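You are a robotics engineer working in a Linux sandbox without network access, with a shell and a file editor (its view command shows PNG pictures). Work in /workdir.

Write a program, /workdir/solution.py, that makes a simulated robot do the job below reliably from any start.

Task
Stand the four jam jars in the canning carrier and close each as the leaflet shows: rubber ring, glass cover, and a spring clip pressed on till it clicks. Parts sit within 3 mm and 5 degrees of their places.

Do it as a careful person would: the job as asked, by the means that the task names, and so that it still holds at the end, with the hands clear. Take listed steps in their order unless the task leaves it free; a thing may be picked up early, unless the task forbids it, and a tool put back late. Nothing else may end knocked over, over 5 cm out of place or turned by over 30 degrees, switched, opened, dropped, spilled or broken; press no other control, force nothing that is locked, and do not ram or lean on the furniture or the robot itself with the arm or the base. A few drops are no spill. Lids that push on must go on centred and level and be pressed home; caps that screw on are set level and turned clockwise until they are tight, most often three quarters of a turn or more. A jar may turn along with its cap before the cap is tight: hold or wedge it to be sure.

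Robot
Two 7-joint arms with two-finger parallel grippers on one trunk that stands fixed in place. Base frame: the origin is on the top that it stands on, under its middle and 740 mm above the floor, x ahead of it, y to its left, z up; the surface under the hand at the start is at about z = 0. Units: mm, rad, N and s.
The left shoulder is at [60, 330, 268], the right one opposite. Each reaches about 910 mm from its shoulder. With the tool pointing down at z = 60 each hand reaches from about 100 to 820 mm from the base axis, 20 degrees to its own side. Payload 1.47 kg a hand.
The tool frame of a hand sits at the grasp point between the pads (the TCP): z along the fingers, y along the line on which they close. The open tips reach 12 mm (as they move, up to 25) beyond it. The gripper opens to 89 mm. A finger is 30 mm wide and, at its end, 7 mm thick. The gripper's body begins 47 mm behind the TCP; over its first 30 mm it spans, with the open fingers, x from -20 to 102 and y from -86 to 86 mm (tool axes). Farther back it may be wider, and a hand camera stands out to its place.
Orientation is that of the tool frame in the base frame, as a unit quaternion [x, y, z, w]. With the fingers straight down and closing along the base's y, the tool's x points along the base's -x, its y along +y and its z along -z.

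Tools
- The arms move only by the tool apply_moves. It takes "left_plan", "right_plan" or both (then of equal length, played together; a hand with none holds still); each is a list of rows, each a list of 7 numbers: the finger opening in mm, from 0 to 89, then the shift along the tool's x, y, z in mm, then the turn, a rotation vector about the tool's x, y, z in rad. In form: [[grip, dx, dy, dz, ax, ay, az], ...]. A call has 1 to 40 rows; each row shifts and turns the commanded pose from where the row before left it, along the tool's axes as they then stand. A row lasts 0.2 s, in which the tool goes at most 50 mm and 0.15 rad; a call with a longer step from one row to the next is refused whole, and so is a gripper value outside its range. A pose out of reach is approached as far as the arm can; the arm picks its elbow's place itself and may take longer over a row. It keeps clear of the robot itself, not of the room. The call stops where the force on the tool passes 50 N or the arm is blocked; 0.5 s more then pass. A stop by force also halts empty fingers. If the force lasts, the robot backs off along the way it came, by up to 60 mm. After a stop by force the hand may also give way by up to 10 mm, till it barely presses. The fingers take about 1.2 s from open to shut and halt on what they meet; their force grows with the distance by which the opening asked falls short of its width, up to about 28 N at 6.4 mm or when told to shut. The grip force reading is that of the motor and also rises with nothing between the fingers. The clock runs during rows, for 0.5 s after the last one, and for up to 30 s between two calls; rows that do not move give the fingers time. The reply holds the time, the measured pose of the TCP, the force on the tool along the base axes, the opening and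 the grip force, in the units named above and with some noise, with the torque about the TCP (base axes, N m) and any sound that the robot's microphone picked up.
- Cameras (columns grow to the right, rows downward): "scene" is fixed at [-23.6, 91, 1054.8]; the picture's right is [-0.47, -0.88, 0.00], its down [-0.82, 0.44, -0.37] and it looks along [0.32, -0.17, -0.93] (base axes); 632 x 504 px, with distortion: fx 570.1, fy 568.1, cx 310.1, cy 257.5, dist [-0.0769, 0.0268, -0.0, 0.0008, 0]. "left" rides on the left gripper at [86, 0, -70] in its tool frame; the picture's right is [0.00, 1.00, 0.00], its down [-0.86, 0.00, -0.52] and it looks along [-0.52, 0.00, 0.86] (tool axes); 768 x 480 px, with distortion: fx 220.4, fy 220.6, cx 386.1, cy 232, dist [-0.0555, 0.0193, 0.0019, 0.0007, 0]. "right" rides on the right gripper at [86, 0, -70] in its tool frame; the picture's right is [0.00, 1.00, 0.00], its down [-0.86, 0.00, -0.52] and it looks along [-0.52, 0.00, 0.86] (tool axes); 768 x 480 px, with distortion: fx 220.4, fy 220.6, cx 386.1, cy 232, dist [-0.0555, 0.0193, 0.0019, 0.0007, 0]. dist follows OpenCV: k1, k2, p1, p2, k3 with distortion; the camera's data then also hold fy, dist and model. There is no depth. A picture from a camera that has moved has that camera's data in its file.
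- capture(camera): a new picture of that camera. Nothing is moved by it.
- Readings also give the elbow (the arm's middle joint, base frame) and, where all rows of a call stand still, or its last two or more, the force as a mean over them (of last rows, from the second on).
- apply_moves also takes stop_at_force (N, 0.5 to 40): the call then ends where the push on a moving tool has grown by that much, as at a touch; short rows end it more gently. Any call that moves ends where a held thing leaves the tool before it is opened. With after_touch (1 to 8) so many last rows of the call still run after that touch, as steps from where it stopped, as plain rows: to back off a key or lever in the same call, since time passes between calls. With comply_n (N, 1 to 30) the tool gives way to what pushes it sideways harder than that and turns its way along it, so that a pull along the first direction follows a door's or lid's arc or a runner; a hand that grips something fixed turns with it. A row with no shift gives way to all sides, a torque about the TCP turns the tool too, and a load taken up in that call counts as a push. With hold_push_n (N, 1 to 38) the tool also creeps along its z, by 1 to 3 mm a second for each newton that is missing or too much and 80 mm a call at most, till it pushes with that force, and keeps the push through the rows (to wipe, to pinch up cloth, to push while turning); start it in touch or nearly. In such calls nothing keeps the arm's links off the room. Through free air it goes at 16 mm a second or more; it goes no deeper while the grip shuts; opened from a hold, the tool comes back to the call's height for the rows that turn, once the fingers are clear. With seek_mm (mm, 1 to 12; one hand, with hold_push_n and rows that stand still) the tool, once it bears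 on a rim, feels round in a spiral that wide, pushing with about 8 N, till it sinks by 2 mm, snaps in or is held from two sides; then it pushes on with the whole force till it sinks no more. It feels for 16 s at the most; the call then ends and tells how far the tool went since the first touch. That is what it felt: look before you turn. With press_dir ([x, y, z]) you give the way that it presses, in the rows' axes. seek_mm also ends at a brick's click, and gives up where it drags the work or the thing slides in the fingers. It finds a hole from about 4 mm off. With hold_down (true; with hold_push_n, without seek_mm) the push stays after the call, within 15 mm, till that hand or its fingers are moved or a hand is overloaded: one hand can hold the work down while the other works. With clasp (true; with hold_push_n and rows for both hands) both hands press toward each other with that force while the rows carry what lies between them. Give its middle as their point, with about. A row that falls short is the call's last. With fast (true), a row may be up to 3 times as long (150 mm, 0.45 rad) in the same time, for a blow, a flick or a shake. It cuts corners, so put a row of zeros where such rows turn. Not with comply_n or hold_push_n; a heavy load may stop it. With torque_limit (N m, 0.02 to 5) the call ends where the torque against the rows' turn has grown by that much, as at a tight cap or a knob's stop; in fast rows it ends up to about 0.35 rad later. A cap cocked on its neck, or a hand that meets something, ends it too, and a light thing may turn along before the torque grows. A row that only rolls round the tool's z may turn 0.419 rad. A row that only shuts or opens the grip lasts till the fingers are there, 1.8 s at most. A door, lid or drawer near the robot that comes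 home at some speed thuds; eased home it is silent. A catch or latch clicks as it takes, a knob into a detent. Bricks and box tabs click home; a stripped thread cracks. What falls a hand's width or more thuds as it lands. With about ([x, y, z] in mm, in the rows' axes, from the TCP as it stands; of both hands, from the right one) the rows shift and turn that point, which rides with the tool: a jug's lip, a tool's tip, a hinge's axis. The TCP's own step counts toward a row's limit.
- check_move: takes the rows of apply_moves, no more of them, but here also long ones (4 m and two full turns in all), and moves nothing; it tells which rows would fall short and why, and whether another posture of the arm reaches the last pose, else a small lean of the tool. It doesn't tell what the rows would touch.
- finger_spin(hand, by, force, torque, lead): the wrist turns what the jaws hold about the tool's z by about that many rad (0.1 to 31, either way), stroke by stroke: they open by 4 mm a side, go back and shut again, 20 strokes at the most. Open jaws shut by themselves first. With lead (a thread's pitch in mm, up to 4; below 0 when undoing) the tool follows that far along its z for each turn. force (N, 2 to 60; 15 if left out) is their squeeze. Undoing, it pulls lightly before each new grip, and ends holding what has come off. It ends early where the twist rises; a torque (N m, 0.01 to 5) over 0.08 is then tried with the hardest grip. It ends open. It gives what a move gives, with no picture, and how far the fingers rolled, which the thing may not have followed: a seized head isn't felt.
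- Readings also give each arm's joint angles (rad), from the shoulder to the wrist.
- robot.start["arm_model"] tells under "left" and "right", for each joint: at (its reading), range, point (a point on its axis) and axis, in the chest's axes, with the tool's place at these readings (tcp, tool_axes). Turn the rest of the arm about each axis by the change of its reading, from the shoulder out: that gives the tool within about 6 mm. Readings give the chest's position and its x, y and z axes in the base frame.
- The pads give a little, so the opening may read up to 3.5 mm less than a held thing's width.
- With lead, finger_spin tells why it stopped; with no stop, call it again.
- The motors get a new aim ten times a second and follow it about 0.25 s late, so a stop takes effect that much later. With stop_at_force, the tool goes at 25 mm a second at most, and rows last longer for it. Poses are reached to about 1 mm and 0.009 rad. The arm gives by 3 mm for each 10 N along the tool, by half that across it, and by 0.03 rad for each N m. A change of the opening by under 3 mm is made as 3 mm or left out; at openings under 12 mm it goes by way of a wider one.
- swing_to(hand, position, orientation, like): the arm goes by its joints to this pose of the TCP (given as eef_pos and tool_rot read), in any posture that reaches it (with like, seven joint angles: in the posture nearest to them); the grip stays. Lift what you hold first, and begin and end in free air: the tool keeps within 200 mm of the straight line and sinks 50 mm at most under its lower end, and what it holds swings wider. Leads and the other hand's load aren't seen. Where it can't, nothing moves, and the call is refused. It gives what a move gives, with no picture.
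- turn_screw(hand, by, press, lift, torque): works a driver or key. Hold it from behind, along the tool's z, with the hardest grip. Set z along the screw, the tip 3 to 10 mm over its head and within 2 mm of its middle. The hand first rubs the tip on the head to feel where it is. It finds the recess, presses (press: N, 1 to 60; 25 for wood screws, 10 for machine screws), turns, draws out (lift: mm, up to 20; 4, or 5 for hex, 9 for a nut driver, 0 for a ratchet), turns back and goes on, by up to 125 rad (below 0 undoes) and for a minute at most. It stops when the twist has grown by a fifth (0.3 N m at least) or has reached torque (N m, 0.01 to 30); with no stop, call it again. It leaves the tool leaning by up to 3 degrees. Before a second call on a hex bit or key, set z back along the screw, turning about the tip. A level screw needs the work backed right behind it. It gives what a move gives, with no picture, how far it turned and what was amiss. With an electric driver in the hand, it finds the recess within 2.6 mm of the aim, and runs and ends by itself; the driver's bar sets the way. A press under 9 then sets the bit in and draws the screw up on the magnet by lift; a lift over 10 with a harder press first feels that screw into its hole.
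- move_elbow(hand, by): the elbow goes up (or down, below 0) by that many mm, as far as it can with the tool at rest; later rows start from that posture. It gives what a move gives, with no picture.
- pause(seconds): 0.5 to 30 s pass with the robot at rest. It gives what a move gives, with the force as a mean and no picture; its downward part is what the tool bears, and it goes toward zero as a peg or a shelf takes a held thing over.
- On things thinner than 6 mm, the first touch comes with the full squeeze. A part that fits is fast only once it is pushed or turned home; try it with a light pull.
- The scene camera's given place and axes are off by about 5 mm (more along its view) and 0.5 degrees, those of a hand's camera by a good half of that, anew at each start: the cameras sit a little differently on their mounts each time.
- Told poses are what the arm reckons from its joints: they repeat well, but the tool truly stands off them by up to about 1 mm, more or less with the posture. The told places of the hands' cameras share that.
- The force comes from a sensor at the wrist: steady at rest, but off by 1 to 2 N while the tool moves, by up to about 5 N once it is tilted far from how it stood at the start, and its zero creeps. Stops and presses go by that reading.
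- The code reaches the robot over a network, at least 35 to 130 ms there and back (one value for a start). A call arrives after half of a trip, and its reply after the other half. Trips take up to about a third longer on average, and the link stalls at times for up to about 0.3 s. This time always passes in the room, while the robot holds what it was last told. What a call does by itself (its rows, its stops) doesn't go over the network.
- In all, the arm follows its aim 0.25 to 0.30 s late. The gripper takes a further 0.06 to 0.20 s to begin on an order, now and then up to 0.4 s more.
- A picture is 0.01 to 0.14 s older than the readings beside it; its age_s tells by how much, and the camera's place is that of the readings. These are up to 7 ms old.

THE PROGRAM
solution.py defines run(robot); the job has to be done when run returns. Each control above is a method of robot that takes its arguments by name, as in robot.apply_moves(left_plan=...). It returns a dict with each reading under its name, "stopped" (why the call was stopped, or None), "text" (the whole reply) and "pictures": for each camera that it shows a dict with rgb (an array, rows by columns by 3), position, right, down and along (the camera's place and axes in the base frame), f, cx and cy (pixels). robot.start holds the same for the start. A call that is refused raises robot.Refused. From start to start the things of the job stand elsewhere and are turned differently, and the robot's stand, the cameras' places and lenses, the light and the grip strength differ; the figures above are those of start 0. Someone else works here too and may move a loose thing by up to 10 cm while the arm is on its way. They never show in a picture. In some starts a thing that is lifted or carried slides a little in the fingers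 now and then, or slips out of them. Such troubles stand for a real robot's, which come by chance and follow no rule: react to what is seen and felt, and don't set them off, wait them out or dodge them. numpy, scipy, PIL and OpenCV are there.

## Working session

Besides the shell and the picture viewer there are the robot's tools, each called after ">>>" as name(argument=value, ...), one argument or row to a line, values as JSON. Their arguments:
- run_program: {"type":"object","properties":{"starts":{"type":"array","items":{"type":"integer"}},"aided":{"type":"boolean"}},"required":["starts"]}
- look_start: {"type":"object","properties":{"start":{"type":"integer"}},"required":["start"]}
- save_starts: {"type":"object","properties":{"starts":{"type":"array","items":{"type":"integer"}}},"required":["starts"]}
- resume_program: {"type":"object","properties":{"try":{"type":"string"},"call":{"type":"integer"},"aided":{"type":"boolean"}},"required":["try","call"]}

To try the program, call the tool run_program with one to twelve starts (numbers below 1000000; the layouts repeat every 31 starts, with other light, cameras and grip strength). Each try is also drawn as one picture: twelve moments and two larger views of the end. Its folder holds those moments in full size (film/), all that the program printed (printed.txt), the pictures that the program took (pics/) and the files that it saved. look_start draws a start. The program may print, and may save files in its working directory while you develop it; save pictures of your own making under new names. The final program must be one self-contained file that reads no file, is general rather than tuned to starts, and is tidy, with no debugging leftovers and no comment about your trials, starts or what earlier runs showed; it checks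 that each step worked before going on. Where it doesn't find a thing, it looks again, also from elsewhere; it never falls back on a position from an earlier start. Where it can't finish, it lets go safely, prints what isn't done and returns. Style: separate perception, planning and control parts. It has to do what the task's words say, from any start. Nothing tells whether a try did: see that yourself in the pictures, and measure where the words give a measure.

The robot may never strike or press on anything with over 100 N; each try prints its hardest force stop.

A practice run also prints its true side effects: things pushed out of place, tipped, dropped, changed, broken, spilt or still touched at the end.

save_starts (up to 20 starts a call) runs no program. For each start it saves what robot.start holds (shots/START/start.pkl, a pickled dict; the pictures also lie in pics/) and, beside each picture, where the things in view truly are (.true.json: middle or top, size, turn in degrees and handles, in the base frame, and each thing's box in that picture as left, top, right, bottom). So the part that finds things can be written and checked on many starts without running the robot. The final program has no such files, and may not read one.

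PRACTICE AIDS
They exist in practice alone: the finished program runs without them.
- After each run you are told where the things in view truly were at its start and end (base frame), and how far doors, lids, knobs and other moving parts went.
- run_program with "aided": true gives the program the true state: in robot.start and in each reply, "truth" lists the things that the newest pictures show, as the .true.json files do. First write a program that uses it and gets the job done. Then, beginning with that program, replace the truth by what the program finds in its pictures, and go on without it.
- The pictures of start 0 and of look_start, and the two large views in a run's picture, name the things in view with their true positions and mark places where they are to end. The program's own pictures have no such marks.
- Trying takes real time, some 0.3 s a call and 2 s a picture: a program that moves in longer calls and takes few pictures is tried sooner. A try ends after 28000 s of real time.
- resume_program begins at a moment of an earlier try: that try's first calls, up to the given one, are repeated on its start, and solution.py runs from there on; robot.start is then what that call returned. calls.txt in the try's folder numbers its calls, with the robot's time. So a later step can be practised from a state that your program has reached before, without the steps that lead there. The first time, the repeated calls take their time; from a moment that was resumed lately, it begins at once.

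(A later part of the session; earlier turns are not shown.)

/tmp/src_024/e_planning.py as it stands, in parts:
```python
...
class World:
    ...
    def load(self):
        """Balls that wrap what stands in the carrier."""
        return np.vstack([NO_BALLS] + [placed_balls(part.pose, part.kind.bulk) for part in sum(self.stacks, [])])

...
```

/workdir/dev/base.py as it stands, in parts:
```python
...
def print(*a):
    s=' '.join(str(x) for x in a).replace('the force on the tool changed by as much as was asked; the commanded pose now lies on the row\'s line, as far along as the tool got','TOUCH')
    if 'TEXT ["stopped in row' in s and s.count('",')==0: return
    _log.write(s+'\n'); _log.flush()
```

>>> run_program(
  starts=[101,123,116,115,94,95,96,102],
  aided=true,
)

```text
start 101: the program ran to its end; ended at 1089 s after 899 calls; force stops 0; side effects: none; picture: runs/024_start101/film.png
truly, at the start (base frame, mm): canning carrier middle [371.0, 42.0, 33.0], turned -93.0 degrees; fresh jam jar middle [158.0, 381.0, 38.0], turned 145.0 degrees; rubber sealing ring middle [283.0, -159.0, 17.0], turned -95.0 degrees; glass cover middle [240.0, 239.0, 6.0], turned -60.0 degrees; fresh jam jar middle [461.0, 382.0, 38.0], turned 77.0 degrees; rubber sealing ring middle [290.0, -243.0, 17.0], turned -88.0 degrees; glass cover middle [191.0, 150.0, 6.0], turned -110.0 degrees; fresh jam jar middle [445.0, 264.0, 38.0], turned 159.0 degrees; rubber sealing ring middle [372.0, -156.0, 17.0], turned -90.0 degrees; glass cover middle [556.0, 203.0, 6.0], turned -100.0 degrees; fresh jam jar middle [329.0, 201.0, 38.0], turned 161.0 degrees; rubber sealing ring middle [370.0, -245.0, 17.0], turned -90.0 degrees; glass cover middle [541.0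, 113.0, 6.0], turned 9.0 degrees; spring clip middle [387.0, -412.0, 7.0], turned 30.0 degrees; spring clip middle [130.0, -195.0, 7.0], turned 66.0 degrees; spring clip middle [552.0, -244.0, 7.0], turned 31.0 degrees
truly, at the end (base frame, mm): canning carrier middle [371.0, 42.0, 33.0], turned -93.0 degrees; fresh jam jar middle [412.0, -4.0, 43.0], turned 47.0 degrees; rubber sealing ring middle [407.0, -4.0, 75.0], turned -93.0 degrees; glass cover middle [331.0, 88.0, 82.0], turned -93.0 degrees; fresh jam jar middle [330.0, 88.0, 43.0], turned 119.0 degrees; rubber sealing ring middle [325.0, 87.0, 75.0], turned -92.0 degrees; glass cover middle [413.0, -4.0, 82.0], turned -144.0 degrees; fresh jam jar middle [324.0, 1.0, 43.0], turned 126.0 degrees; rubber sealing ring middle [411.0, 82.0, 75.0], turned -92.0 degrees; glass cover middle [324.0, 0.0, 82.0], turned -103.0 degrees; fresh jam jar middle [416.0, 82.0, 43.0], turned 158.0 degrees; rubber sealing ring middle [319.0, 0.0, 75.0], turned -92.0 degrees; glass cover middle [415.0, 81.0, 82.0], turned -9.0 degrees; spring clip middle [416.0, 82.0, 82.0], turned -93.0 degrees; spring clip middle [324.0, 1.0, 82.0], turned -93.0 degrees; spring clip middle [412.0, -4.0, 82.0], turned -93.0 degrees

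start 123: the program ran to its end; ended at 1146 s after 900 calls; force stops 0; side effects: none; picture: runs/024_start123/film.png
truly, at the start (base frame, mm): canning carrier middle [239.0, -79.0, 33.0], turned -95.0 degrees; fresh jam jar middle [86.0, 125.0, 38.0], turned -164.0 degrees; rubber sealing ring middle [186.0, -261.0, 17.0], turned -96.0 degrees; glass cover middle [446.0, 201.0, 6.0], turned -40.0 degrees; fresh jam jar middle [416.0, 332.0, 38.0], turned -85.0 degrees; rubber sealing ring middle [180.0, -345.0, 17.0], turned -90.0 degrees; glass cover middle [234.0, 233.0, 6.0], turned 121.0 degrees; fresh jam jar middle [204.0, 139.0, 38.0], turned 29.0 degrees; rubber sealing ring middle [270.0, -255.0, 17.0], turned -90.0 degrees; glass cover middle [410.0, 22.0, 6.0], turned 43.0 degrees; fresh jam jar middle [-8.0, 161.0, 38.0], turned -137.0 degrees; rubber sealing ring middle [271.0, -338.0, 17.0], turned -87.0 degrees; glass cover middle [339.0, 154.0, 6.0], turned -140.0 degrees; spring clip middle [470.0, -243.0, 7.0], turned -84.0 degrees; spring clip middle [449.0, -108.0, 7.0], turned 144.0 degrees; spring clip middle [468.0, -378.0, 7.0], turned -92.0 degrees
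truly, at the end (base frame, mm): canning carrier middle [239.0, -79.0, 33.0], turned -95.0 degrees; fresh jam jar middle [277.0, -127.0, 43.0], turned -153.0 degrees; rubber sealing ring middle [197.0, -30.0, 75.0], turned -96.0 degrees; glass cover middle [201.0, -31.0, 82.0], turned -60.0 degrees; fresh jam jar middle [286.0, -40.0, 43.0], turned -151.0 degrees; rubber sealing ring middle [186.0, -117.0, 75.0], turned -93.0 degrees; glass cover middle [191.0, -117.0, 82.0], turned 86.0 degrees; fresh jam jar middle [191.0, -118.0, 43.0], turned -7.0 degrees; rubber sealing ring middle [273.0, -127.0, 75.0], turned -95.0 degrees; glass cover middle [287.0, -40.0, 82.0], turned 38.0 degrees; fresh jam jar middle [200.0, -31.0, 43.0], turned 52.0 degrees; rubber sealing ring middle [282.0, -39.0, 75.0], turned -96.0 degrees; glass cover middle [276.0, -127.0, 82.0], turned -160.0 degrees; spring clip middle [277.0, -127.0, 82.0], turned -95.0 degrees; spring clip middle [200.0, -31.0, 82.0], turned -96.0 degrees; spring clip middle [286.0, -40.0, 82.0], turned -95.0 degrees

start 116: the program ran to its end; ended at 1114 s after 919 calls; force stops 0; side effects: none; picture: runs/024_start116/film.png
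truly, at the start (base frame, mm): canning carrier middle [167.0, 156.0, 33.0], turned 92.0 degrees; fresh jam jar middle [293.0, 494.0, 38.0], turned -104.0 degrees; rubber sealing ring middle [289.0, -58.0, 17.0], turned -94.0 degrees; glass cover middle [458.0, 172.0, 6.0], turned 101.0 degrees; fresh jam jar middle [314.0, 329.0, 38.0], turned -169.0 degrees; rubber sealing ring middle [285.0, -142.0, 17.0], turned -90.0 degrees; glass cover middle [162.0, 608.0, 6.0], turned -79.0 degrees; fresh jam jar middle [404.0, 352.0, 38.0], turned 106.0 degrees; rubber sealing ring middle [370.0, -55.0, 17.0], turned -90.0 degrees; glass cover middle [569.0, 111.0, 6.0], turned -177.0 degrees; fresh jam jar middle [509.0, 415.0, 38.0], turned 43.0 degrees; rubber sealing ring middle [370.0, -145.0, 17.0], turned -90.0 degrees; glass cover middle [486.0, 530.0, 6.0], turned 87.0 degrees; spring clip middle [441.0, -281.0, 7.0], turned -13.0 degrees; spring clip middle [524.0, 27.0, 7.0], turned -83.0 degrees; spring clip middle [525.0, 289.0, 7.0], turned 22.0 degrees
truly, at the end (base frame, mm): canning carrier middle [167.0, 156.0, 33.0], turned 92.0 degrees; fresh jam jar middle [124.0, 197.0, 43.0], turned -131.0 degrees; rubber sealing ring middle [214.0, 202.0, 75.0], turned 93.0 degrees; glass cover middle [124.0, 110.0, 82.0], turned -168.0 degrees; fresh jam jar middle [212.0, 114.0, 43.0], turned 118.0 degrees; rubber sealing ring middle [129.0, 197.0, 75.0], turned 93.0 degrees; glass cover middle [124.0, 197.0, 82.0], turned 44.0 degrees; fresh jam jar middle [125.0, 111.0, 43.0], turned 42.0 degrees; rubber sealing ring middle [217.0, 114.0, 75.0], turned 92.0 degrees; glass cover middle [210.0, 202.0, 82.0], turned -173.0 degrees; fresh jam jar middle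 [210.0, 201.0, 43.0], turned 106.0 degrees; glass cover middle [212.0, 114.0, 82.0], turned 14.0 degrees; spring clip middle [124.0, 197.0, 82.0], turned -88.0 degrees; spring clip middle [210.0, 201.0, 82.0], turned -88.0 degrees; spring clip middle [125.0, 111.0, 82.0], turned -88.0 degrees; spring clip middle [212.0, 114.0, 82.0], turned -88.0 degrees

start 115: the program ran to its end; ended at 1407 s after 1070 calls; force stops 0; side effects: none; picture: runs/024_start115/film.png
truly, at the start (base frame, mm): canning carrier middle [165.0, -156.0, 33.0], turned 169.0 degrees; fresh jam jar middle [355.0, -181.0, 38.0], turned -14.0 degrees; rubber sealing ring middle [280.0, -455.0, 17.0], turned -90.0 degrees; glass cover middle [446.0, 168.0, 6.0], turned -96.0 degrees; fresh jam jar middle [212.0, 108.0, 38.0], turned -60.0 degrees; rubber sealing ring middle [285.0, -534.0, 17.0], turned -92.0 degrees; glass cover middle [531.0, -38.0, 6.0], turned 58.0 degrees; fresh jam jar middle [483.0, -140.0, 38.0], turned 73.0 degrees; rubber sealing ring middle [370.0, -455.0, 17.0], turned -90.0 degrees; glass cover middle [542.0, -372.0, 6.0], turned -67.0 degrees; fresh jam jar middle [440.0, -51.0, 38.0], turned -6.0 degrees; rubber sealing ring middle [370.0, -545.0, 17.0], turned -90.0 degrees; glass cover middle [374.0, 49.0, 6.0], turned -100.0 degrees; spring clip middle [85.0, -505.0, 7.0], turned 4.0 degrees; spring clip middle [210.0, -763.0, 7.0], turned 24.0 degrees; spring clip middle [193.0, -597.0, 7.0], turned -38.0 degrees
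truly, at the end (base frame, mm): canning carrier middle [165.0, -156.0, 33.0], turned 169.0 degrees; fresh jam jar middle [130.0, -107.0, 43.0], turned 21.0 degrees; rubber sealing ring middle [129.0, -111.0, 75.0], turned -10.0 degrees; glass cover middle [201.0, -206.0, 82.0], turned -136.0 degrees; fresh jam jar middle [113.0, -189.0, 43.0], turned 15.0 degrees; rubber sealing ring middle [200.0, -211.0, 75.0], turned -9.0 degrees; glass cover middle [130.0, -107.0, 82.0], turned 62.0 degrees; fresh jam jar middle [200.0, -206.0, 43.0], turned 167.0 degrees; rubber sealing ring middle [215.0, -127.0, 75.0], turned -11.0 degrees; glass cover middle [113.0, -189.0, 82.0], turned 45.0 degrees; fresh jam jar middle [215.0, -121.0, 43.0], turned -34.0 degrees; rubber sealing ring middle [113.0, -194.0, 75.0], turned -7.0 degrees; glass cover middle [216.0, -122.0, 82.0], turned -111.0 degrees; spring clip middle [200.0, -206.0, 82.0], turned 169.0 degrees; spring clip middle [215.0, -121.0, 82.0], turned -11.0 degrees; spring clip middle [130.0, -107.0, 82.0], turned -11.0 degrees

start 94: the program ran to its end; ended at 1159 s after 915 calls; force stops 0; side effects: none; picture: runs/024_start94/film.png
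truly, at the start (base frame, mm): canning carrier middle [278.0, 40.0, 33.0], turned 117.0 degrees; fresh jam jar middle [273.0, 281.0, 38.0], turned 66.0 degrees; rubber sealing ring middle [280.0, -155.0, 17.0], turned -90.0 degrees; glass cover middle [91.0, 154.0, 6.0], turned 6.0 degrees; fresh jam jar middle [470.0, 51.0, 38.0], turned -61.0 degrees; rubber sealing ring middle [280.0, -245.0, 17.0], turned -90.0 degrees; glass cover middle [331.0, 452.0, 6.0], turned 69.0 degrees; fresh jam jar middle [487.0, 236.0, 38.0], turned 21.0 degrees; rubber sealing ring middle [370.0, -155.0, 17.0], turned -90.0 degrees; glass cover middle [372.0, 250.0, 6.0], turned -17.0 degrees; fresh jam jar middle [523.0, 383.0, 38.0], turned -23.0 degrees; rubber sealing ring middle [370.0, -245.0, 17.0], turned -90.0 degrees; glass cover middle [196.0, 421.0, 6.0], turned -50.0 degrees; spring clip middle [429.0, -374.0, 7.0], turned -61.0 degrees; spring clip middle [313.0, -415.0, 7.0], turned -133.0 degrees; spring clip middle [177.0, -196.0, 7.0], turned -35.0 degrees
truly, at the end (base frame, mm): canning carrier middle [278.0, 40.0, 33.0], turned 117.0 degrees; fresh jam jar middle [221.0, 60.0, 43.0], turned 63.0 degrees; rubber sealing ring middle [292.0, 96.0, 75.0], turned -63.0 degrees; glass cover middle [257.0, -16.0, 82.0], turned 17.0 degrees; fresh jam jar middle [297.0, 99.0, 43.0], turned -49.0 degrees; rubber sealing ring middle [217.0, 59.0, 75.0], turned -63.0 degrees; glass cover middle [334.0, 22.0, 82.0], turned 21.0 degrees; fresh jam jar middle [334.0, 22.0, 43.0], turned -12.0 degrees; rubber sealing ring middle [329.0, 20.0, 75.0], turned -64.0 degrees; glass cover middle [297.0, 99.0, 82.0], turned -20.0 degrees; fresh jam jar middle [258.0, -17.0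, 43.0], turned -42.0 degrees; rubber sealing ring middle [254.0, -18.0, 75.0], turned -64.0 degrees; glass cover middle [222.0, 60.0, 82.0], turned -98.0 degrees; spring clip middle [297.0, 99.0, 82.0], turned -63.0 degrees; spring clip middle [258.0, -17.0, 82.0], turned -63.0 degrees; spring clip middle [334.0, 22.0, 82.0], turned -63.0 degrees

start 95: the program ran to its end; ended at 1082 s after 832 calls; force stops 0; side effects: none; picture: runs/024_start95/film.png
truly, at the start (base frame, mm): canning carrier middle [284.0, 26.0, 33.0], turned -147.0 degrees; fresh jam jar middle [209.0, 423.0, 38.0], turned 106.0 degrees; rubber sealing ring middle [287.0, -170.0, 17.0], turned -91.0 degrees; glass cover middle [499.0, 180.0, 6.0], turned 43.0 degrees; fresh jam jar middle [482.0, 346.0, 38.0], turned 169.0 degrees; rubber sealing ring middle [281.0, -244.0, 17.0], turned -89.0 degrees; glass cover middle [282.0, 529.0, 6.0], turned -80.0 degrees; fresh jam jar middle [370.0, 253.0, 38.0], turned 62.0 degrees; rubber sealing ring middle [370.0, -155.0, 17.0], turned -90.0 degrees; glass cover middle [192.0, 253.0, 6.0], turned -173.0 degrees; fresh jam jar middle [348.0, 347.0, 38.0], turned 36.0 degrees; rubber sealing ring middle [369.0, -240.0, 17.0], turned -92.0 degrees; glass cover middle [505.0, 71.0, 6.0], turned -32.0 degrees; spring clip middle [579.0, -169.0, 7.0], turned 19.0 degrees; spring clip middle [460.0, -397.0, 7.0], turned 176.0 degrees; spring clip middle [490.0, -37.0, 7.0], turned 87.0 degrees
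truly, at the end (base frame, mm): canning carrier middle [284.0, 26.0, 33.0], turned -147.0 degrees; fresh jam jar middle [344.0, 14.0, 43.0], turned 123.0 degrees; rubber sealing ring middle [269.0, -31.0, 75.0], turned -146.0 degrees; glass cover middle [224.0, 36.0, 82.0], turned 1.0 degrees; fresh jam jar middle [297.0, 86.0, 43.0], turned 142.0 degrees; rubber sealing ring middle [221.0, 41.0, 75.0], turned -145.0 degrees; glass cover middle [343.0, 14.0, 82.0], turned 130.0 degrees; fresh jam jar middle [272.0, -34.0, 43.0], turned 65.0 degrees; rubber sealing ring middle [341.0, 17.0, 75.0], turned -147.0 degrees; glass cover middle [297.0, 88.0, 82.0], turned -110.0 degrees; fresh jam jar middle [224.0, 37.0, 43.0], turned -66.0 degrees; rubber sealing ring middle [294.0, 91.0, 75.0], turned -146.0 degrees; glass cover middle [272.0, -35.0, 82.0], turned -14.0 degrees; spring clip middle [297.0, 86.0, 82.0], turned 33.0 degrees; spring clip middle [224.0, 37.0, 82.0], turned 33.0 degrees; spring clip middle [344.0, 14.0, 82.0], turned 33.0 degrees

start 96: the program ran to its end; ended at 978 s after 811 calls; force stops 0; side effects: none; picture: runs/024_start96/film.png
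truly, at the start (base frame, mm): canning carrier middle [330.0, 50.0, 33.0], turned -90.0 degrees; fresh jam jar middle [173.0, 511.0, 38.0], turned -122.0 degrees; rubber sealing ring middle [284.0, -157.0, 17.0], turned -93.0 degrees; glass cover middle [161.0, 116.0, 6.0], turned -25.0 degrees; fresh jam jar middle [478.0, 419.0, 38.0], turned -28.0 degrees; rubber sealing ring middle [280.0, -245.0, 17.0], turned -90.0 degrees; glass cover middle [296.0, 306.0, 6.0], turned -32.0 degrees; fresh jam jar middle [403.0, 265.0, 38.0], turned 23.0 degrees; rubber sealing ring middle [370.0, -155.0, 17.0], turned -90.0 degrees; glass cover middle [522.0, 65.0, 6.0], turned 144.0 degrees; fresh jam jar middle [516.0, 266.0, 38.0], turned 178.0 degrees; rubber sealing ring middle [370.0, -245.0, 17.0], turned -90.0 degrees; glass cover middle [235.0, 391.0, 6.0], turned -84.0 degrees; spring clip middle [389.0, -410.0, 7.0], turned -64.0 degrees; spring clip middle [534.0, -267.0, 7.0], turned -96.0 degrees; spring clip middle [231.0, -382.0, 7.0], turned -177.0 degrees
truly, at the end (base frame, mm): canning carrier middle [330.0, 50.0, 33.0], turned -90.0 degrees; fresh jam jar middle [374.0, 7.0, 43.0], turned 119.0 degrees; rubber sealing ring middle [370.0, 92.0, 75.0], turned -91.0 degrees; glass cover middle [287.0, 93.0, 82.0], turned -70.0 degrees; fresh jam jar middle [288.0, 8.0, 43.0], turned -104.0 degrees; rubber sealing ring middle [282.0, 93.0, 75.0], turned -89.0 degrees; glass cover middle [375.0, 8.0, 82.0], turned -78.0 degrees; fresh jam jar middle [374.0, 92.0, 43.0], turned 6.0 degrees; rubber sealing ring middle [371.0, 7.0, 75.0], turned -90.0 degrees; glass cover middle [375.0, 91.0, 82.0], turned 143.0 degrees; fresh jam jar middle [287.0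, 93.0, 43.0], turned 58.0 degrees; rubber sealing ring middle [283.0, 7.0, 75.0], turned -90.0 degrees; glass cover middle [287.0, 8.0, 82.0], turned -115.0 degrees; spring clip middle [374.0, 92.0, 82.0], turned -90.0 degrees; spring clip middle [374.0, 7.0, 82.0], turned -90.0 degrees; spring clip middle [287.0, 93.0, 82.0], turned -90.0 degrees

start 102: the program ran to its end; ended at 1206 s after 881 calls; force stops 0; side effects: none; picture: runs/024_start102/film.png
truly, at the start (base frame, mm): canning carrier middle [290.0, -288.0, 33.0], turned -16.0 degrees; fresh jam jar middle [293.0, 180.0, 38.0], turned -172.0 degrees; rubber sealing ring middle [283.0, -471.0, 17.0], turned -86.0 degrees; glass cover middle [439.0, 177.0, 6.0], turned 62.0 degrees; fresh jam jar middle [298.0, -87.0, 38.0], turned -90.0 degrees; rubber sealing ring middle [280.0, -545.0, 17.0], turned -90.0 degrees; glass cover middle [91.0, 129.0, 6.0], turned -167.0 degrees; fresh jam jar middle [330.0, -5.0, 38.0], turned 90.0 degrees; rubber sealing ring middle [370.0, -455.0, 17.0], turned -90.0 degrees; glass cover middle [195.0, -95.0, 6.0], turned 26.0 degrees; fresh jam jar middle [466.0, -30.0, 38.0], turned 165.0 degrees; rubber sealing ring middle [370.0, -545.0, 17.0], turned -90.0 degrees; glass cover middle [284.0, 80.0, 6.0], turned 168.0 degrees; spring clip middle [181.0, -599.0, 7.0], turned -175.0 degrees; spring clip middle [475.0, -443.0, 7.0], turned -94.0 degrees; spring clip middle [298.0, -716.0, 7.0], turned 109.0 degrees
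truly, at the end (base frame, mm): canning carrier middle [290.0, -288.0, 33.0], turned -16.0 degrees; fresh jam jar middle [238.0, -317.0, 43.0], turned 142.0 degrees; rubber sealing ring middle [342.0, -265.0, 75.0], turned -14.0 degrees; glass cover middle [320.0, -343.0, 82.0], turned 32.0 degrees; fresh jam jar middle [260.0, -236.0, 43.0], turned -165.0 degrees; rubber sealing ring middle [319.0, -347.0, 75.0], turned -15.0 degrees; glass cover middle [238.0, -318.0, 82.0], turned 161.0 degrees; fresh jam jar middle [320.0, -342.0, 43.0], turned 75.0 degrees; rubber sealing ring middle [260.0, -241.0, 75.0], turned -14.0 degrees; glass cover middle [342.0, -261.0, 82.0], turned -95.0 degrees; fresh jam jar middle [343.0, -260.0, 43.0], turned 150.0 degrees; rubber sealing ring middle [237.0, -322.0, 75.0], turned -15.0 degrees; glass cover middle [261.0, -236.0, 82.0], turned 138.0 degrees; spring clip middle [343.0, -260.0, 82.0], turned -16.0 degrees; spring clip middle [320.0, -342.0, 82.0], turned 164.0 degrees; spring clip middle [260.0, -236.0, 82.0], turned -15.0 degrees
```

```bash
cd /workdir && ./ov '024*' | cut -c1-1100; for d in runs/024*; do echo $d $(cat $d/printed.txt | head -3 | cut -c1-200); done
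```

```text
024_start94 ('1158.6', '2803') <91 ex clip[618,-74]->clip> <117 ex upturned_clip[118,-613]->upturned_clip> jaR jaL jaL jaL riL8 riL8 riL8 riL8 coL coL coR ok1.6 coL15 ok1.6 clR55> clL P11 clL> clL55> <1148 a clip slipped out of the fingers> clL55> clR P16 clR> clR55> <1409 750 swing_to REFUSED it found no way there; > clR P25 clR> clR55> <1605 850 swing_to REFUSED it found no way there; > clR P23 END
024_start95 ('1082.2', '2716') jaL jaL ok1.7 jaL jaL15 riL8 riL20 riL8 riL8 h5.1 coL ok1.7 coL ok1.5 coL coR ok1.6 clR55> clR P22 clR55> clR P12 clR> clR55> clR P16 clR> clR55> clR NOCLICK49 P23 END
024_start96 ('978.2', '2308') jaL h14.8 jaL jaL jaL15 riL8 h5.8 riL20 riL8 h5.3 riL8 h6.0 coL ok1.6 coL coR ok1.8 coR15 ok2.0 clL55> clR P18 clL55> <1082 558 swing_to REFUSED it found no way there; > <1084 560 swing_to REFUSED it found no way there; > <1086 562 swing_to REFUSED it found no way there; > <1087 the arm refused a swing (it found no way the> clR55> <1116 580 swing_to REFUSED it found no way there; > clL P22 clL55> clL P18 clL15> clL55> <1457 754 swing_to REFUSED it found no way there; > clL P12 END
024_start101 ('1088.5', '2685') jaL ok1.6 jaL jaL jaL30 h8.7 h7.7 h9.9 h8.5 riL8 riL20 <588 ex ring[380,-156]->ring> <589 a ring is not quite where it was seen> riL20 riL8 <682 ex ring[298,-242]->ring> <683 a ring is not quite where it was seen> riL8 ok1.5 riL8 <779 ex ring[378,-245]->ring> <780 a ring is not quite where it was seen> riL8 coL coL coR h1.5 coR <1118 ASKEW cover> coR ok1.7 clR55> clR P25 clR55> clR P14 clL55> <1491 ex lying_clip[134,-195]->lying_clip> <1492 a clip is not quite where it was seen> clL55> clL P13 clL55> clL P23 END
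024_start102 ('1206.3', '2759') <81 ex clip[244,825]->nothing> <104 ex lying_clip[297,-717]->lying_clip> jaL ok1.5 jaL jaL jaR riR8 riR20 riR8 riR32 coR ok2.1 coR coR coR15 ok1.5 clR55> clR P38 clR> clR55> clR P20 clR> clR55> clL P23 clR> clL55> clR P20 END
024_start115 ('1407.3', '3112') <92 ex clip[609,-412]->clip> <111 ex lying_clip[211,-763]->lying_clip> <125 ex clip[582,-875]->clip> jaL jaL jaL jaL riR8 riR20 <598 ASKEW ring> riR32 <624 ex ring[213,-125]->ring> <625 a ring is not quite where it was seen> riR20 riR20 riR32 coR coR coL coR15 clR55> clR P22 clR> clR55> <1275 a clip slipped out of the fingers> <1343 ex clip[609,-411]->clip> <1357 ex clip[594,-874]->clip> clR55> clR P8 clR15> clL55> <1571 845 swing_to REFUSED it found no way there; > clL P14 <1685 NOMOVE [('clip', [578.0, -896.0])]> clR55> clL P18 END
024_start116 ('1113.8', '2630') jaL jaL <172 ex jar[404,351]->nothing> <173 a jar is not where it was seen> jaL ok1.4 jaL15 jaL30 ok2.2 riR8 riR20 riR8 riR8 coR ok1.8 coR ok2.0 coL coL15 <960 ASKEW cover> coR clR55> clL P13 clL55> clL P22 clR55> clR NOCLICK47 P14 clL> clR55> clR P18 END
024_start123 ('1145.6', '2726') jaL ok1.5 jaL jaR jaL15 riL8 riL20 riL8 <537 the arm fell short of its goal> riL20 riL30> <623 a ring slipped out of the fingers> riR8 coR coR coR coR clR55> clR P19 clR55> clR P24 clR55> clR P16 clR> <1425 a clip slipped out of the fingers> <1494 ex upturned_clip[239,139]->upturned_clip> clUL> clL55> clL P22 END
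runs/024_start101
runs/024_start102
runs/024_start115
runs/024_start116
runs/024_start123
runs/024_start94
runs/024_start95
runs/024_start96
```

```bash
cd /workdir && ls runs/024_start115 && python3 - <<'EOF'
import pickle
R=pickle.load(open('runs/024_start115/rec.pkl','rb'))
print(len(R)); 
for t in R[-1]['truth'][:20]: print({k:t[k] for k in t if k in('name','centre','yaw','tilt')})
print(R[-1]['truth'][0].keys())
EOF
```

```text
cal.pkl
calls.txt
film
film.png
log.txt
notes.pkl
pics
printed.txt
rec.pkl
solution.py
start.pkl
234
{'name': 'canning carrier', 'centre': [165.0, -156.0, 33.0], 'yaw': 169.0, 'tilt': 0}
{'name': 'fresh jam jar', 'centre': [130.0, -107.0, 43.0], 'yaw': 21.0, 'tilt': 0}
{'name': 'rubber sealing ring', 'centre': [129.0, -111.0, 75.0], 'yaw': -10.0, 'tilt': 0}
{'name': 'glass cover', 'centre': [201.0, -206.0, 82.0], 'yaw': -136.0, 'tilt': 0}
{'name': 'fresh jam jar', 'centre': [114.0, -189.0, 43.0], 'yaw': 15.0, 'tilt': 0}
{'name': 'rubber sealing ring', 'centre': [200.0, -211.0, 75.0], 'yaw': -9.0, 'tilt': 0}
{'name': 'glass cover', 'centre': [130.0, -107.0, 82.0], 'yaw': 62.0, 'tilt': 0}
{'name': 'fresh jam jar', 'centre': [200.0, -206.0, 43.0], 'yaw': 167.0, 'tilt': 0}
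{'name': 'rubber sealing ring', 'centre': [215.0, -127.0, 75.0], 'yaw': -11.0, 'tilt': 0}
{'name': 'glass cover', 'centre': [113.0, -189.0, 82.0], 'yaw': 44.0, 'tilt': 0}
{'name': 'fresh jam jar', 'centre': [215.0, -121.0, 43.0], 'yaw': -34.0, 'tilt': 0}
{'name': 'rubber sealing ring', 'centre': [114.0, -194.0, 75.0], 'yaw': -7.0, 'tilt': 0}
{'name': 'glass cover', 'centre': [216.0, -122.0, 82.0], 'yaw': -111.0, 'tilt': 0}
{'name': 'spring clip', 'centre': [200.0, -206.0, 82.0], 'yaw': 169.0, 'tilt': 0}
{'name': 'spring clip', 'centre': [215.0, -121.0, 82.0], 'yaw': -11.0, 'tilt': 0}
{'name': 'spring clip', 'centre': [130.0, -107.0, 82.0], 'yaw': -11.0, 'tilt': 0}
dict_keys(['name', 'centre', 'size', 'yaw', 'tilt', 'foot_top_z'])
```

View /workdir/runs/024_start115/film.png

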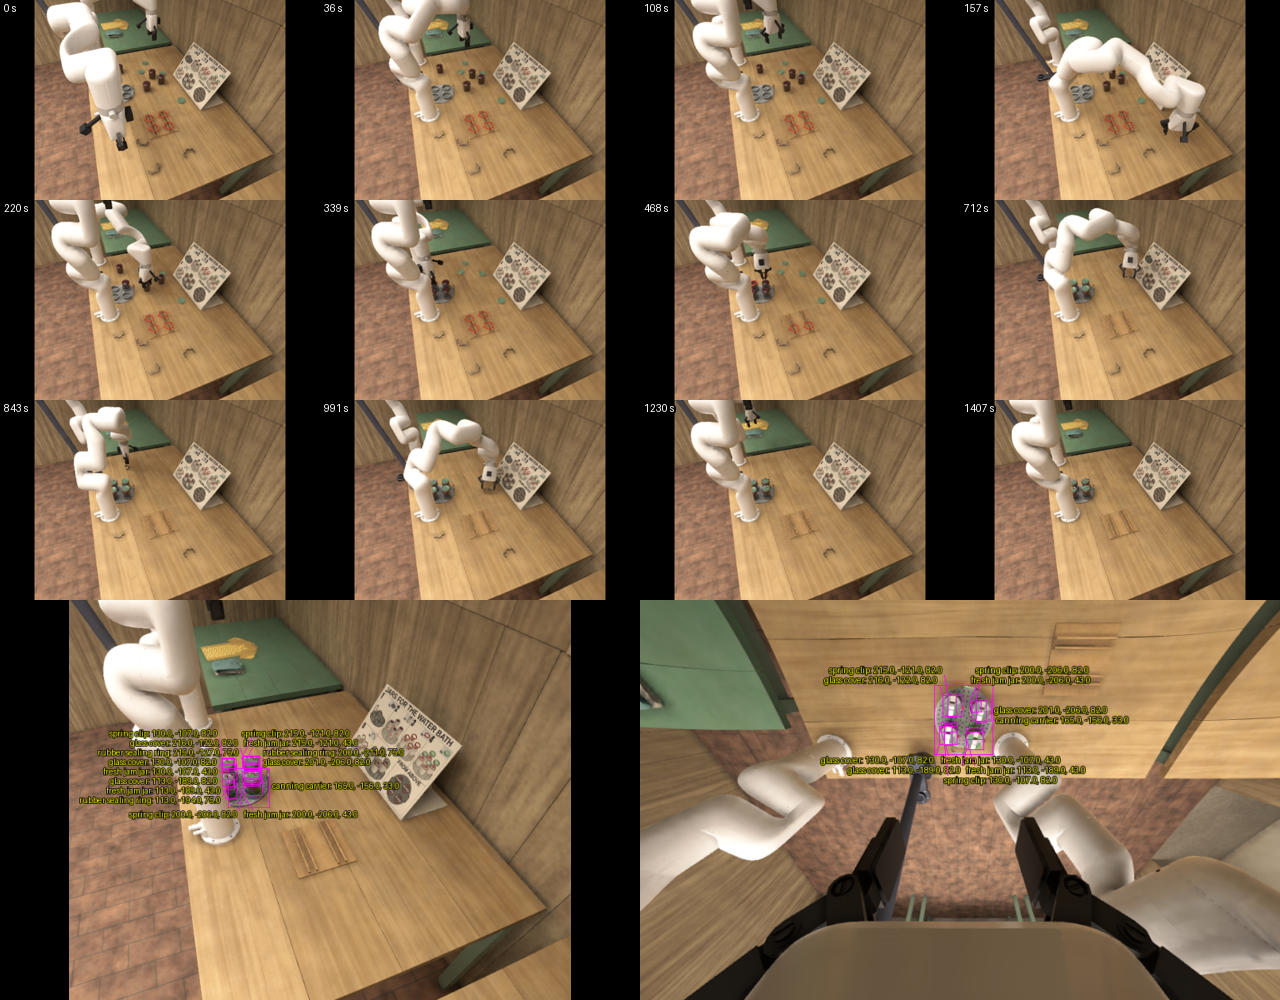

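```bash
cd /workdir && cat > dev/score.py <<'EOF'
"score.py PAT: offsets at the last capture that shows the parts (aided runs)"
import sys,glob,pickle,numpy as np
def wrap(a,p): return (a+p/2)%p-p/2
for d in sorted(glob.glob('/workdir/runs/'+sys.argv[1])):
    try: R=pickle.load(open(d+'/rec.pkl','rb'))
    except Exception: continue
    T=R[-1]['truth'] or []
    C=[t for t in T if 'carrier' in t['name']]
    if not C: continue
    c=np.array(C[0]['centre'][:2]); a=np.radians(C[0]['yaw']); Rm=np.array([[np.cos(a),-np.sin(a)],[np.sin(a),np.cos(a)]])
    out={}
    for t in T:
        p=Rm.T@(np.array(t['centre'][:2])-c)
        if t is C[0] or np.abs(p).max()>70 or t['centre'][2]<40: continue
        q=p-42.7*np.sign(p); n=t['name'].split()[-1]
        if n=='ring': q[1]-=4.5*np.sign(q[1])
        out.setdefault(n,[]).append('%.1f'%np.hypot(*q)+('/%d'%wrap(t['yaw']-C[0]['yaw'],180) if n in('ring','clip') else '')+('t%d'%t['tilt'] if t['tilt'] else ''))
    print(d.split('/')[-1],'  '.join(k+' '+' '.join(v) for k,v in out.items()))
EOF
python3 dev/score.py '02[2-4]*'; grep -n -E 'MOVE|PLACED|ASKEW' runs/024_start115/log.txt | sed -n 9,24p | cut -c1-150
```

```text
022_start31 jar 0.5 1.7 1.4 1.0  ring 0.8/-1 0.8/0 1.7/0 1.6/-1  cover 2.3 2.7 1.0 0.5  clip 0.5/0 2.9/0 1.0/-1
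022_start35 jar 1.8 1.2 1.3 1.1  ring 1.7/-2 1.4/-2 2.8/-1 1.7/0  cover 0.3 1.9 1.3 2.1  clip 3.6/0 1.1/0 1.3/0
022_start38 jar 0.8 1.5 0.6 1.5  ring 1.8/0 1.7/0 0.3/0 1.4/1  cover 2.4 1.7 0.7 1.5  clip 1.5/0 0.8/0 0.6/0
022_start41 jar 1.4 1.2 0.9 1.9  ring 1.7/2 1.3/1 1.3/1 2.6/0  cover 2.2 2.9 2.2 1.4  clip 0.3/0 1.2/0 1.9/0
022_start42 jar 1.3 1.5 1.5 1.3  ring 2.6/-1 1.9/1 1.3/1 2.8/1  cover 1.5 2.4 2.3 2.4  clip 1.3/0 1.5/0
022_start46 jar 0.2 1.3 2.0 1.5  ring 0.2/-2 2.4/-1 1.7/-1 1.8/0  cover 1.3 0.8 3.2 2.4  clip 0.2/-1 1.3/-1 2.0/-1
022_start47 jar 0.7 1.7 1.2 1.1  ring 0.9/-1 2.6/0 1.0/1 2.3/0  cover 2.9 1.7 1.7 1.1  clip 1.1/0 1.7/-1 2.9/-1
022_start61 jar 1.9 1.9 0.3
023_start68 jar 1.8 1.4 0.7 1.4  ring 1.1/0 0.4/-3 1.3/0 2.5/1  cover 2.8 0.4 0.7 1.3  clip 1.4/0 1.4/0 1.5/0
023_start69 jar 0.7 1.5 0.8 0.8  ring 1.0/-1 0.8/0 1.8/1 1.2/1  cover 2.8 1.7 1.7 2.2  clip 0.8/0 1.5/0 4.4/0
023_start70 jar 0.4 1.0 1.3
023_start73 jar 1.0 1.5 1.3 1.3  ring 1.8/0 1.2/1 2.8/1  cover 2.3 1.5 2.3 1.7  clip 1.3/0 4.7/0 1.3/0 1.5/0
023_start74 jar 2.0 0.6 0.9 1.4  ring 2.2/0 1.3/-1 1.0/0 1.3/-1  cover 1.3 1.4 0.9 1.6  clip 1.6/0 2.0/0 0.9/0
023_start85 jar 2.0 1.4 1.2 1.4  ring 1.4/0 2.3/-1 2.0/0 2.4/0  cover 1.4 2.2 2.0 2.3  clip 1.2/0 1.4/0
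023_start88 jar 0.9 2.0 0.4 0.6  ring 1.6/1 2.3/1 1.0/0 1.0/0  cover 2.8 1.0 1.3 0.6  clip 0.4/0 0.6/0 0.9/0
023_start92 jar 0.8 0.9 1.9 1.4  ring 1.3/0 2.1/0 1.2/1
024_start101 jar 1.3 1.3 1.3 0.4  ring 1.4/-1 1.4/0 0.7/1 3.2/0  cover 1.2 1.9 2.7 1.4  clip 0.4/0 4.1/0 1.3/0
024_start102 jar 0.9 1.1 1.4 1.3  ring 1.0/2 2.1/1 0.7/2 1.1/1  cover 2.3 1.1 2.4 0.9  clip 1.3/0 3.3/0 1.1/1
024_start115 jar 1.6 1.2 1.2 1.2  ring 1.5/1 2.2/2 0.9/0 0.2/4  cover 2.2 1.6 2.1 1.0  clip 1.2/0 1.2/0 1.6/0
024_start116 jar 1.2 1.2 2.0 2.0  ring 2.1/1 1.7/2 1.7/0 1.6/0  cover 2.6 1.7 2.6 1.2  clip 1.2/0 2.0/1 2.0/0
024_start123 jar 1.9 0.8 1.8 0.3  ring 1.3/-1 2.3/2 2.2/0 1.5/-1  cover 0.9 1.9 1.8 2.5  clip 1.9/0 1.9/0 0.8/0
024_start94 jar 0.7 1.7 1.6 1.4  ring 0.9/0 1.5/1 2.5/-1 2.0/-1  cover 2.7 1.6 1.6 1.4  clip 1.7/0 1.4/0 1.6/0
024_start95 jar 0.4 1.0 2.0 1.8  ring 1.7/1 2.0/2 0.7/0 1.2/1  cover 2.7 0.6 2.0 2.0  clip 1.0/0 1.8/0 1.2/0
024_start96 jar 1.3 0.8 1.5 0.4  ring 1.9/-1 0.9/1 2.8/0 1.8/0  cover 0.4 2.4 2.9 1.0  clip 1.5/0 1.3/0 0.4/0
448:MOVE right ring [285.0, -455.0, 15.0] -> seat [132.0, -104.0, 73.0] tilt 8 w 10 cost 8.35 cpu 0.38
515:PLACED ring [-0.1, 0.35] 0.11
516:MOVE right ring [375.0, -454.0, 15.0] -> seat [215.0, -122.0, 73.0] tilt 20 w 10 cost 7.97 cpu 0.25
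598:ASKEW ring
599:MOVE right ring [213.0, -125.0, 73.0] -> seat [214.0, -122.0, 73.0] tilt 32 w 10 cost 10.88 cpu 0.17
629:MOVE right ring [213.0, -125.0, 73.0] -> seat [214.0, -122.0, 73.0] tilt 20 w 10 cost 10.62 cpu 0.2
694:PLACED ring [-0.7, -0.1] 0.0
695:MOVE right ring [291.0, -533.0, 15.0] -> seat [199.0, -204.0, 73.0] tilt 20 w 10 cost 5.73 cpu 0.15
756:PLACED ring [-0.55, -0.0] 1.22
757:MOVE right ring [375.0, -543.0, 15.0] -> seat [115.0, -189.0, 73.0] tilt 32 w 10 cost 12.49 cpu 0.19
818:PLACED ring [-0.75, 0.55] 0.67
819:MOVE right cover [530.0, -38.0, 0.0] -> seat [130.0, -107.0, 76.0] tilt 0 w 55 cost 1.27 cpu 0.54
880:PLACED cover [-0.75, -0.8] 0.0
881:MOVE right cover [373.0, 49.0, 0.0] -> seat [214.0, -124.0, 76.0] tilt 0 w 55 cost 1.57 cpu 0.4
939:PLACED cover [-0.7, 0.15] 0.0
940:MOVE left cover [445.0, 169.0, 0.0] -> seat [198.0, -206.0, 76.0] tilt 0 w 55 cost 2.75 cpu 0.46
```

```bash
cd /workdir && cat dev/env.py | head -30; cat src/c_parts.py | head -150
```

```text
import os,glob,time,sys
os.chdir('/tmp'); sys.path[:0]=['/workdir/dev','/workdir']
from vw import grid,zoom
from data import *
exec(''.join(open(f).read() for f in sorted(glob.glob('/workdir/src/[a-z]*_*.py'))))
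exec(open('/workdir/dev/hooks.py').read())
DEBUG=False
np.set_printoptions(precision=2,suppress=True,linewidth=170)
class Run:
    def __init__(s,run):
        s.name=run; s.R=recs(run); s.start=start(run); s.w=World(); s.p=Planner(s.start,s.w)
        for h in HANDS: s.p.rest(h,s.p.parking[h][1])
        s.cam={h:HandCamera(pic(f'/workdir/runs/{run}/pics/000_{h}.png'),s.tool(s.start,h)) for h in HANDS}
        f=f'/workdir/runs/{run}/cal.pkl'
        if os.path.exists(f):
            for h,c in pickle.load(open(f,'rb')).items(): s.cam[h].correction=c
    def tool(s,st,h): return rigid(st[h+'_eef_pos'],Rotation.from_quat(st[h+'_tool_rot']))
    def view(s,r):
        h=r['cam']; st=r['state']; p=pic(r); v=View(p,s.cam[h],s.p.robot_balls(h,np.array(st[h+'_joint angles']),s.tool(st,h),st[h+'_grip_width'])); v.rec=r; v.bgr=p['rgb'][...,::-1].copy(); return v
    def views(s,tag,h=None): return [s.view(r) for r in s.R if r['tag'].startswith(tag) and h in (None,r['cam'])]
    def truth(s,tag='survey'):
        d={}
        for r in s.R:
            if r['tag'].startswith(tag):
                for t in r['truth'] or []: d[(t['name'],tuple(t['centre']))]=t
        return [t for t in map(from_truth,d.values()) if t]
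def runs(pat): return [os.path.basename(r) for r in sorted(glob.glob('/workdir/runs/'+pat))]
def overlay(v,outline,pose,f=3,half=60,col=(0,255,0)):
    g=Gauge(v,outline,pose,0.0001); P=v.project(carry(pose,g.inner)); c=v.project(carry(pose,outline[:,:3])).mean(0).round()
    im=zoom(cv2.getRectSubPix(v.bgr,(2*half+1,2*half+1),tuple(map(float,c))),f)

# ======================================================================================
# The parts: sizes, and the ways to hold them
# ======================================================================================

@dataclass(eq=False)
class Kind:
    name: str
    posts: list  # upright cylinders (x, y, radius, top) that fill the part
    turns: tuple  # spins that leave it looking the same
    bulk: np.ndarray = None  # balls (x, y, z, radius) that wrap it while it is carried
    seat: float = 0  # height of its frame when it is in its place
    rim: float = 0  # how far over its place it would catch on what it goes into or on to
    home: float = 0  # how far over its place it may come to rest if it has not caught there
    hover: float = 0  # how far over it, or over its place, the hand stops to look

    @property
    def top(self):
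        return max(post[3] for post in self.posts)


@dataclass(eq=False)
class Thing:
    kind: Kind
    pose: np.ndarray
    cost: float = 0.0  # for a place that a part may be put: the effort left from there
    stack: list = None  # for a part or a place in the carrier: the parts that sit well in that pocket
    examined: bool = False  # whether it has been looked at from several sides where it now is

    @property
    def middle(self):
        return carry(self.pose, [(-18 * (self.kind is LYING_CLIP), 0, 0)])[0, :2]


@dataclass(eq=False)
class Grip:
    hold: np.ndarray  # the tool in the part's frame
    width: float
    opening: float
    cost: float
    final: bool = True  # whether the part can be put in its place with it
    beyond: float = 4  # how far past its expected height the part may be lowered to find the bench
    let_go: np.ndarray = field(default_factory=shift)  # the held part as it is let go, in the frame that it then takes

    @property
    def corners(self):
        """The outer corners of the fingertips in the tool's frame."""
        return [(x, y, tip_reach(self.width)) for x in (-FINGER_HALF_WIDTH, FINGER_HALF_WIDTH)
                for y in (-self.opening / 2 - 5, self.opening / 2 + 5)]

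    @property
    def floor(self):
        """The height of the fingers' lowest corner in the part's frame."""
        return carry(self.hold, self.corners)[:, 2].min()


POCKETS = [(x, y) for x in (42.7, -42.7) for y in (42.7, -42.7)]  # the carrier's handles lie on its x axis
POCKET_RADIUS, POCKET_RIM = 31, 25
RACK_TOP = 15
ANY_TURN = tuple(range(0, 360, 15))
CLIP_HALF = [(30.5, 0), (27.8, 3.5), (29.2, 6), (29.2, 26.3), (11, 26.3), (8.5, 35.5), (0, 36.5)]
CLIP_PROFILE = np.array([(0, y, z) for y, z in CLIP_HALF] + [(0, -y, z) for y, z in CLIP_HALF[-2::-1]])
CLIP_LAID = shift(z=7) @ pitch(-90)  # the clip's frame in that of a lying clip, whose hump points to -x
CLIP_UPTURNED = shift(z=37) @ pitch(180)  # and in that of a clip that rests on its hump

CARRIER = Kind("carrier", [(0, 0, 98, 5)] + [(x, y, POCKET_RADIUS + 1.5, POCKET_RIM) for x, y in POCKETS]
               + [(x, y, 7, 65) for x in (-99, 99) for y in range(-20, 21, 8)], (0, 180))
RACK = Kind("rack", [(x, y, 4, RACK_TOP) for x in (-11, 11) for y in range(-42, 43, 7)]
            + [(x, y, 16, 5) for x in (-30, 0, 30) for y in (-30, 0, 30)], (0,))  # as much as lies under one ring
JAR = Kind("jar", [(0, 0, 27, 68), (0, 0, 20.5, 75)], ANY_TURN, seat=5, rim=20, home=5, hover=105,
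           bulk=np.vstack([balls_at(circle(18, 6, 8), 9), balls_at([(0, 0, 25), (0, 0, 42), (0, 0, 58)], 27)]))
RING = Kind("ring", [(0, 0, 27.3, 3), (-31, 0, 5, 3)], (0,), seat=73, rim=7, home=3, hover=55,
            bulk=balls_at(circle(24.3, 1.5, 30), 3.5))  # its tab points to -x
COVER = Kind("cover", [(0, 0, 27.5, 12)], ANY_TURN, seat=76, rim=4, home=1.5, hover=60,
             bulk=np.vstack([balls_at(circle(21, 6, 12), 8), [(0, 0, 10, 15)]]))
UPTURNED_COVER = replace(COVER, seat=0)
CLIP = Kind("clip", [(0, y, 8, 37 if abs(y) < 10 else 28) for y in (-23, -14, -4, 4, 14, 23)], (0, 180),
            seat=63, rim=25, home=12, hover=75, bulk=balls_at(along(CLIP_PROFILE, 9)[0], 7))  # on its legs, at +y and -y
LYING_CLIP = Kind("clip", [(x, y, 5, 14) for x, y, _ in carry(CLIP_LAID, along(CLIP_PROFILE, 9)[0])], (0,),
                  hover=65, bulk=placed_balls(CLIP_LAID, CLIP.bulk))
UPTURNED_CLIP = Kind("clip", [(0, y, 8, 37 if abs(y) > 20 else 11) for y in (-24, -12, 0, 12, 24)], (0, 180),
                     hover=70, bulk=placed_balls(CLIP_UPTURNED, CLIP.bulk))
STEPS = (JAR, RING, COVER, CLIP)
RIGHTED_FROM = {COVER: UPTURNED_COVER, CLIP: LYING_CLIP, LYING_CLIP: UPTURNED_CLIP}


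def make_grip(point, tilt, width, opening, depth=None, floor=None, across=0.0, yaw=0.0, cost=0.0, **more):
    """Pads on both sides of a point, either a given depth past it or down to a given height.

    With a tilt above zero the hand leans away from its camera.
    """
    if depth is None:
        angle = np.radians(tilt)
        depth = (point[2] - floor - FINGER_HALF_WIDTH * abs(np.sin(angle)) - across * np.sin(angle)) / np.cos(angle)
    hold = shift(*point) @ spin(yaw) @ DOWNWARD @ pitch(tilt) @ shift(-across, 0, depth - tip_reach(width))
    return Grip(hold, width, opening, cost, **more)


def low_grip(point, tilt, width, opening, floor, **more):
    """A grip on a flat part, which a leaning finger meets with its lower corner."""
    return make_grip(point, tilt, width, opening, floor=floor, across=np.clip(-tilt / 3, -9, 9), **more)


def flipping_grip():
    """Turned on to its edge and a little farther, and let go there, an upturned cover falls over the right way up."""
    tipped = pitch(110) @ shift(z=-6)
    rim = carry(tipped, circle(27.5, 12))
    foot = rim[rim[:, 2].argmin()]
    return low_grip((0, 0, 10), 65, 55, 72, 2.5, beyond=0, let_go=shift(-27.5, 0, 3) @ shift(*-foot) @ tipped)


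def wall_grip(angle):
    """A leaning grip on the wall of a ring, to fetch one that lies too far out to be taken by its tab."""
    wall = carry(spin(angle), [(0, 24.3, 1.5)])[0]
    return make_grip(wall, 30, 6, 22, floor=0, across=-12, yaw=angle, cost=8, final=False, beyond=2)


TILTS = (0, 15, -15, 30, -30, 45)
GRIPS = {
    JAR: [make_grip((0, 0, 66), tilt, 54, 78, depth=24, cost=abs(tilt) / 8 + 3 * (tilt < 0))
          for tilt in TILTS],
    RING: [make_grip((-29.2, 0, 3), tilt, 10, 20, floor=floor, across=FINGER_HALF_WIDTH, cost=cost, beyond=0)
           for tilt, floor, cost in ((-8, -3.5, 0), (0, -3, 1), (-20, -3.5, 3), (10, -7.5, 4), (-32, -3.5, 6),
                                     (-8, 0, 7), (-20, 0, 9))]
    + [wall_grip(angle) for angle in range(135, 406, 45)],
    COVER: [low_grip((0, 0, 10), tilt, 55, 72, 2.5, cost=abs(tilt) / 6) for tilt in TILTS],
    CLIP: [make_grip((0, 0, 32), 0, 21.6, 32, floor=28.3, beyond=-1)],
    LYING_CLIP: sorted([low_grip((-15, 0, 10), tilt, 61, 76, 2, yaw=yaw, cost=abs(tilt) / 10)
                        for tilt in TILTS for yaw in (0, 180)]
                       + [low_grip((-31.7, 0, 10), tilt, 10.5, 26, 2, yaw=yaw, cost=2 + abs(tilt) / 10)
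                          for tilt in TILTS for yaw in (90, 270)]
                       + [low_grip((-9, y, 10), tilt, 3, 22, 2, yaw=yaw, cost=8 + abs(tilt) / 10)
                          for y in (-29.2, 29.2) for tilt in (0, 20) for yaw in (0, 180)], key=lambda grip: grip.cost),
}
GRIPS[UPTURNED_COVER] = GRIPS[COVER]
GRIPS[UPTURNED_CLIP] = [low_grip((0, 0, 30), tilt, 61, 76, 18, cost=abs(tilt) / 10) for tilt in TILTS]
RIGHTING_GRIPS = {
    # Taken by its legs with the hand leaning over its hump, a lying clip can be turned on to its feet.
    LYING_CLIP: [make_grip((-21, 0, 1.5), tilt, 61, 76, depth=0, across=-FINGER_HALF_WIDTH, cost=cost, let_go=inv(CLIP_LAID))
                 for tilt, cost in ((55, 0), (62, 1))],
    # Tipped well over and let go, an upturned clip falls on its side.
    UPTURNED_CLIP: [low_grip((0, 0, 30), tilt, 61, 76, 20, yaw=180, cost=abs(tilt) / 10, beyond=0,
                             let_go=shift(-36, 0, 1) @ pitch(50) @ shift(-7)) for tilt in (0, -15, -30, 15)],
    UPTURNED_COVER: [flipping_grip()],
}
```

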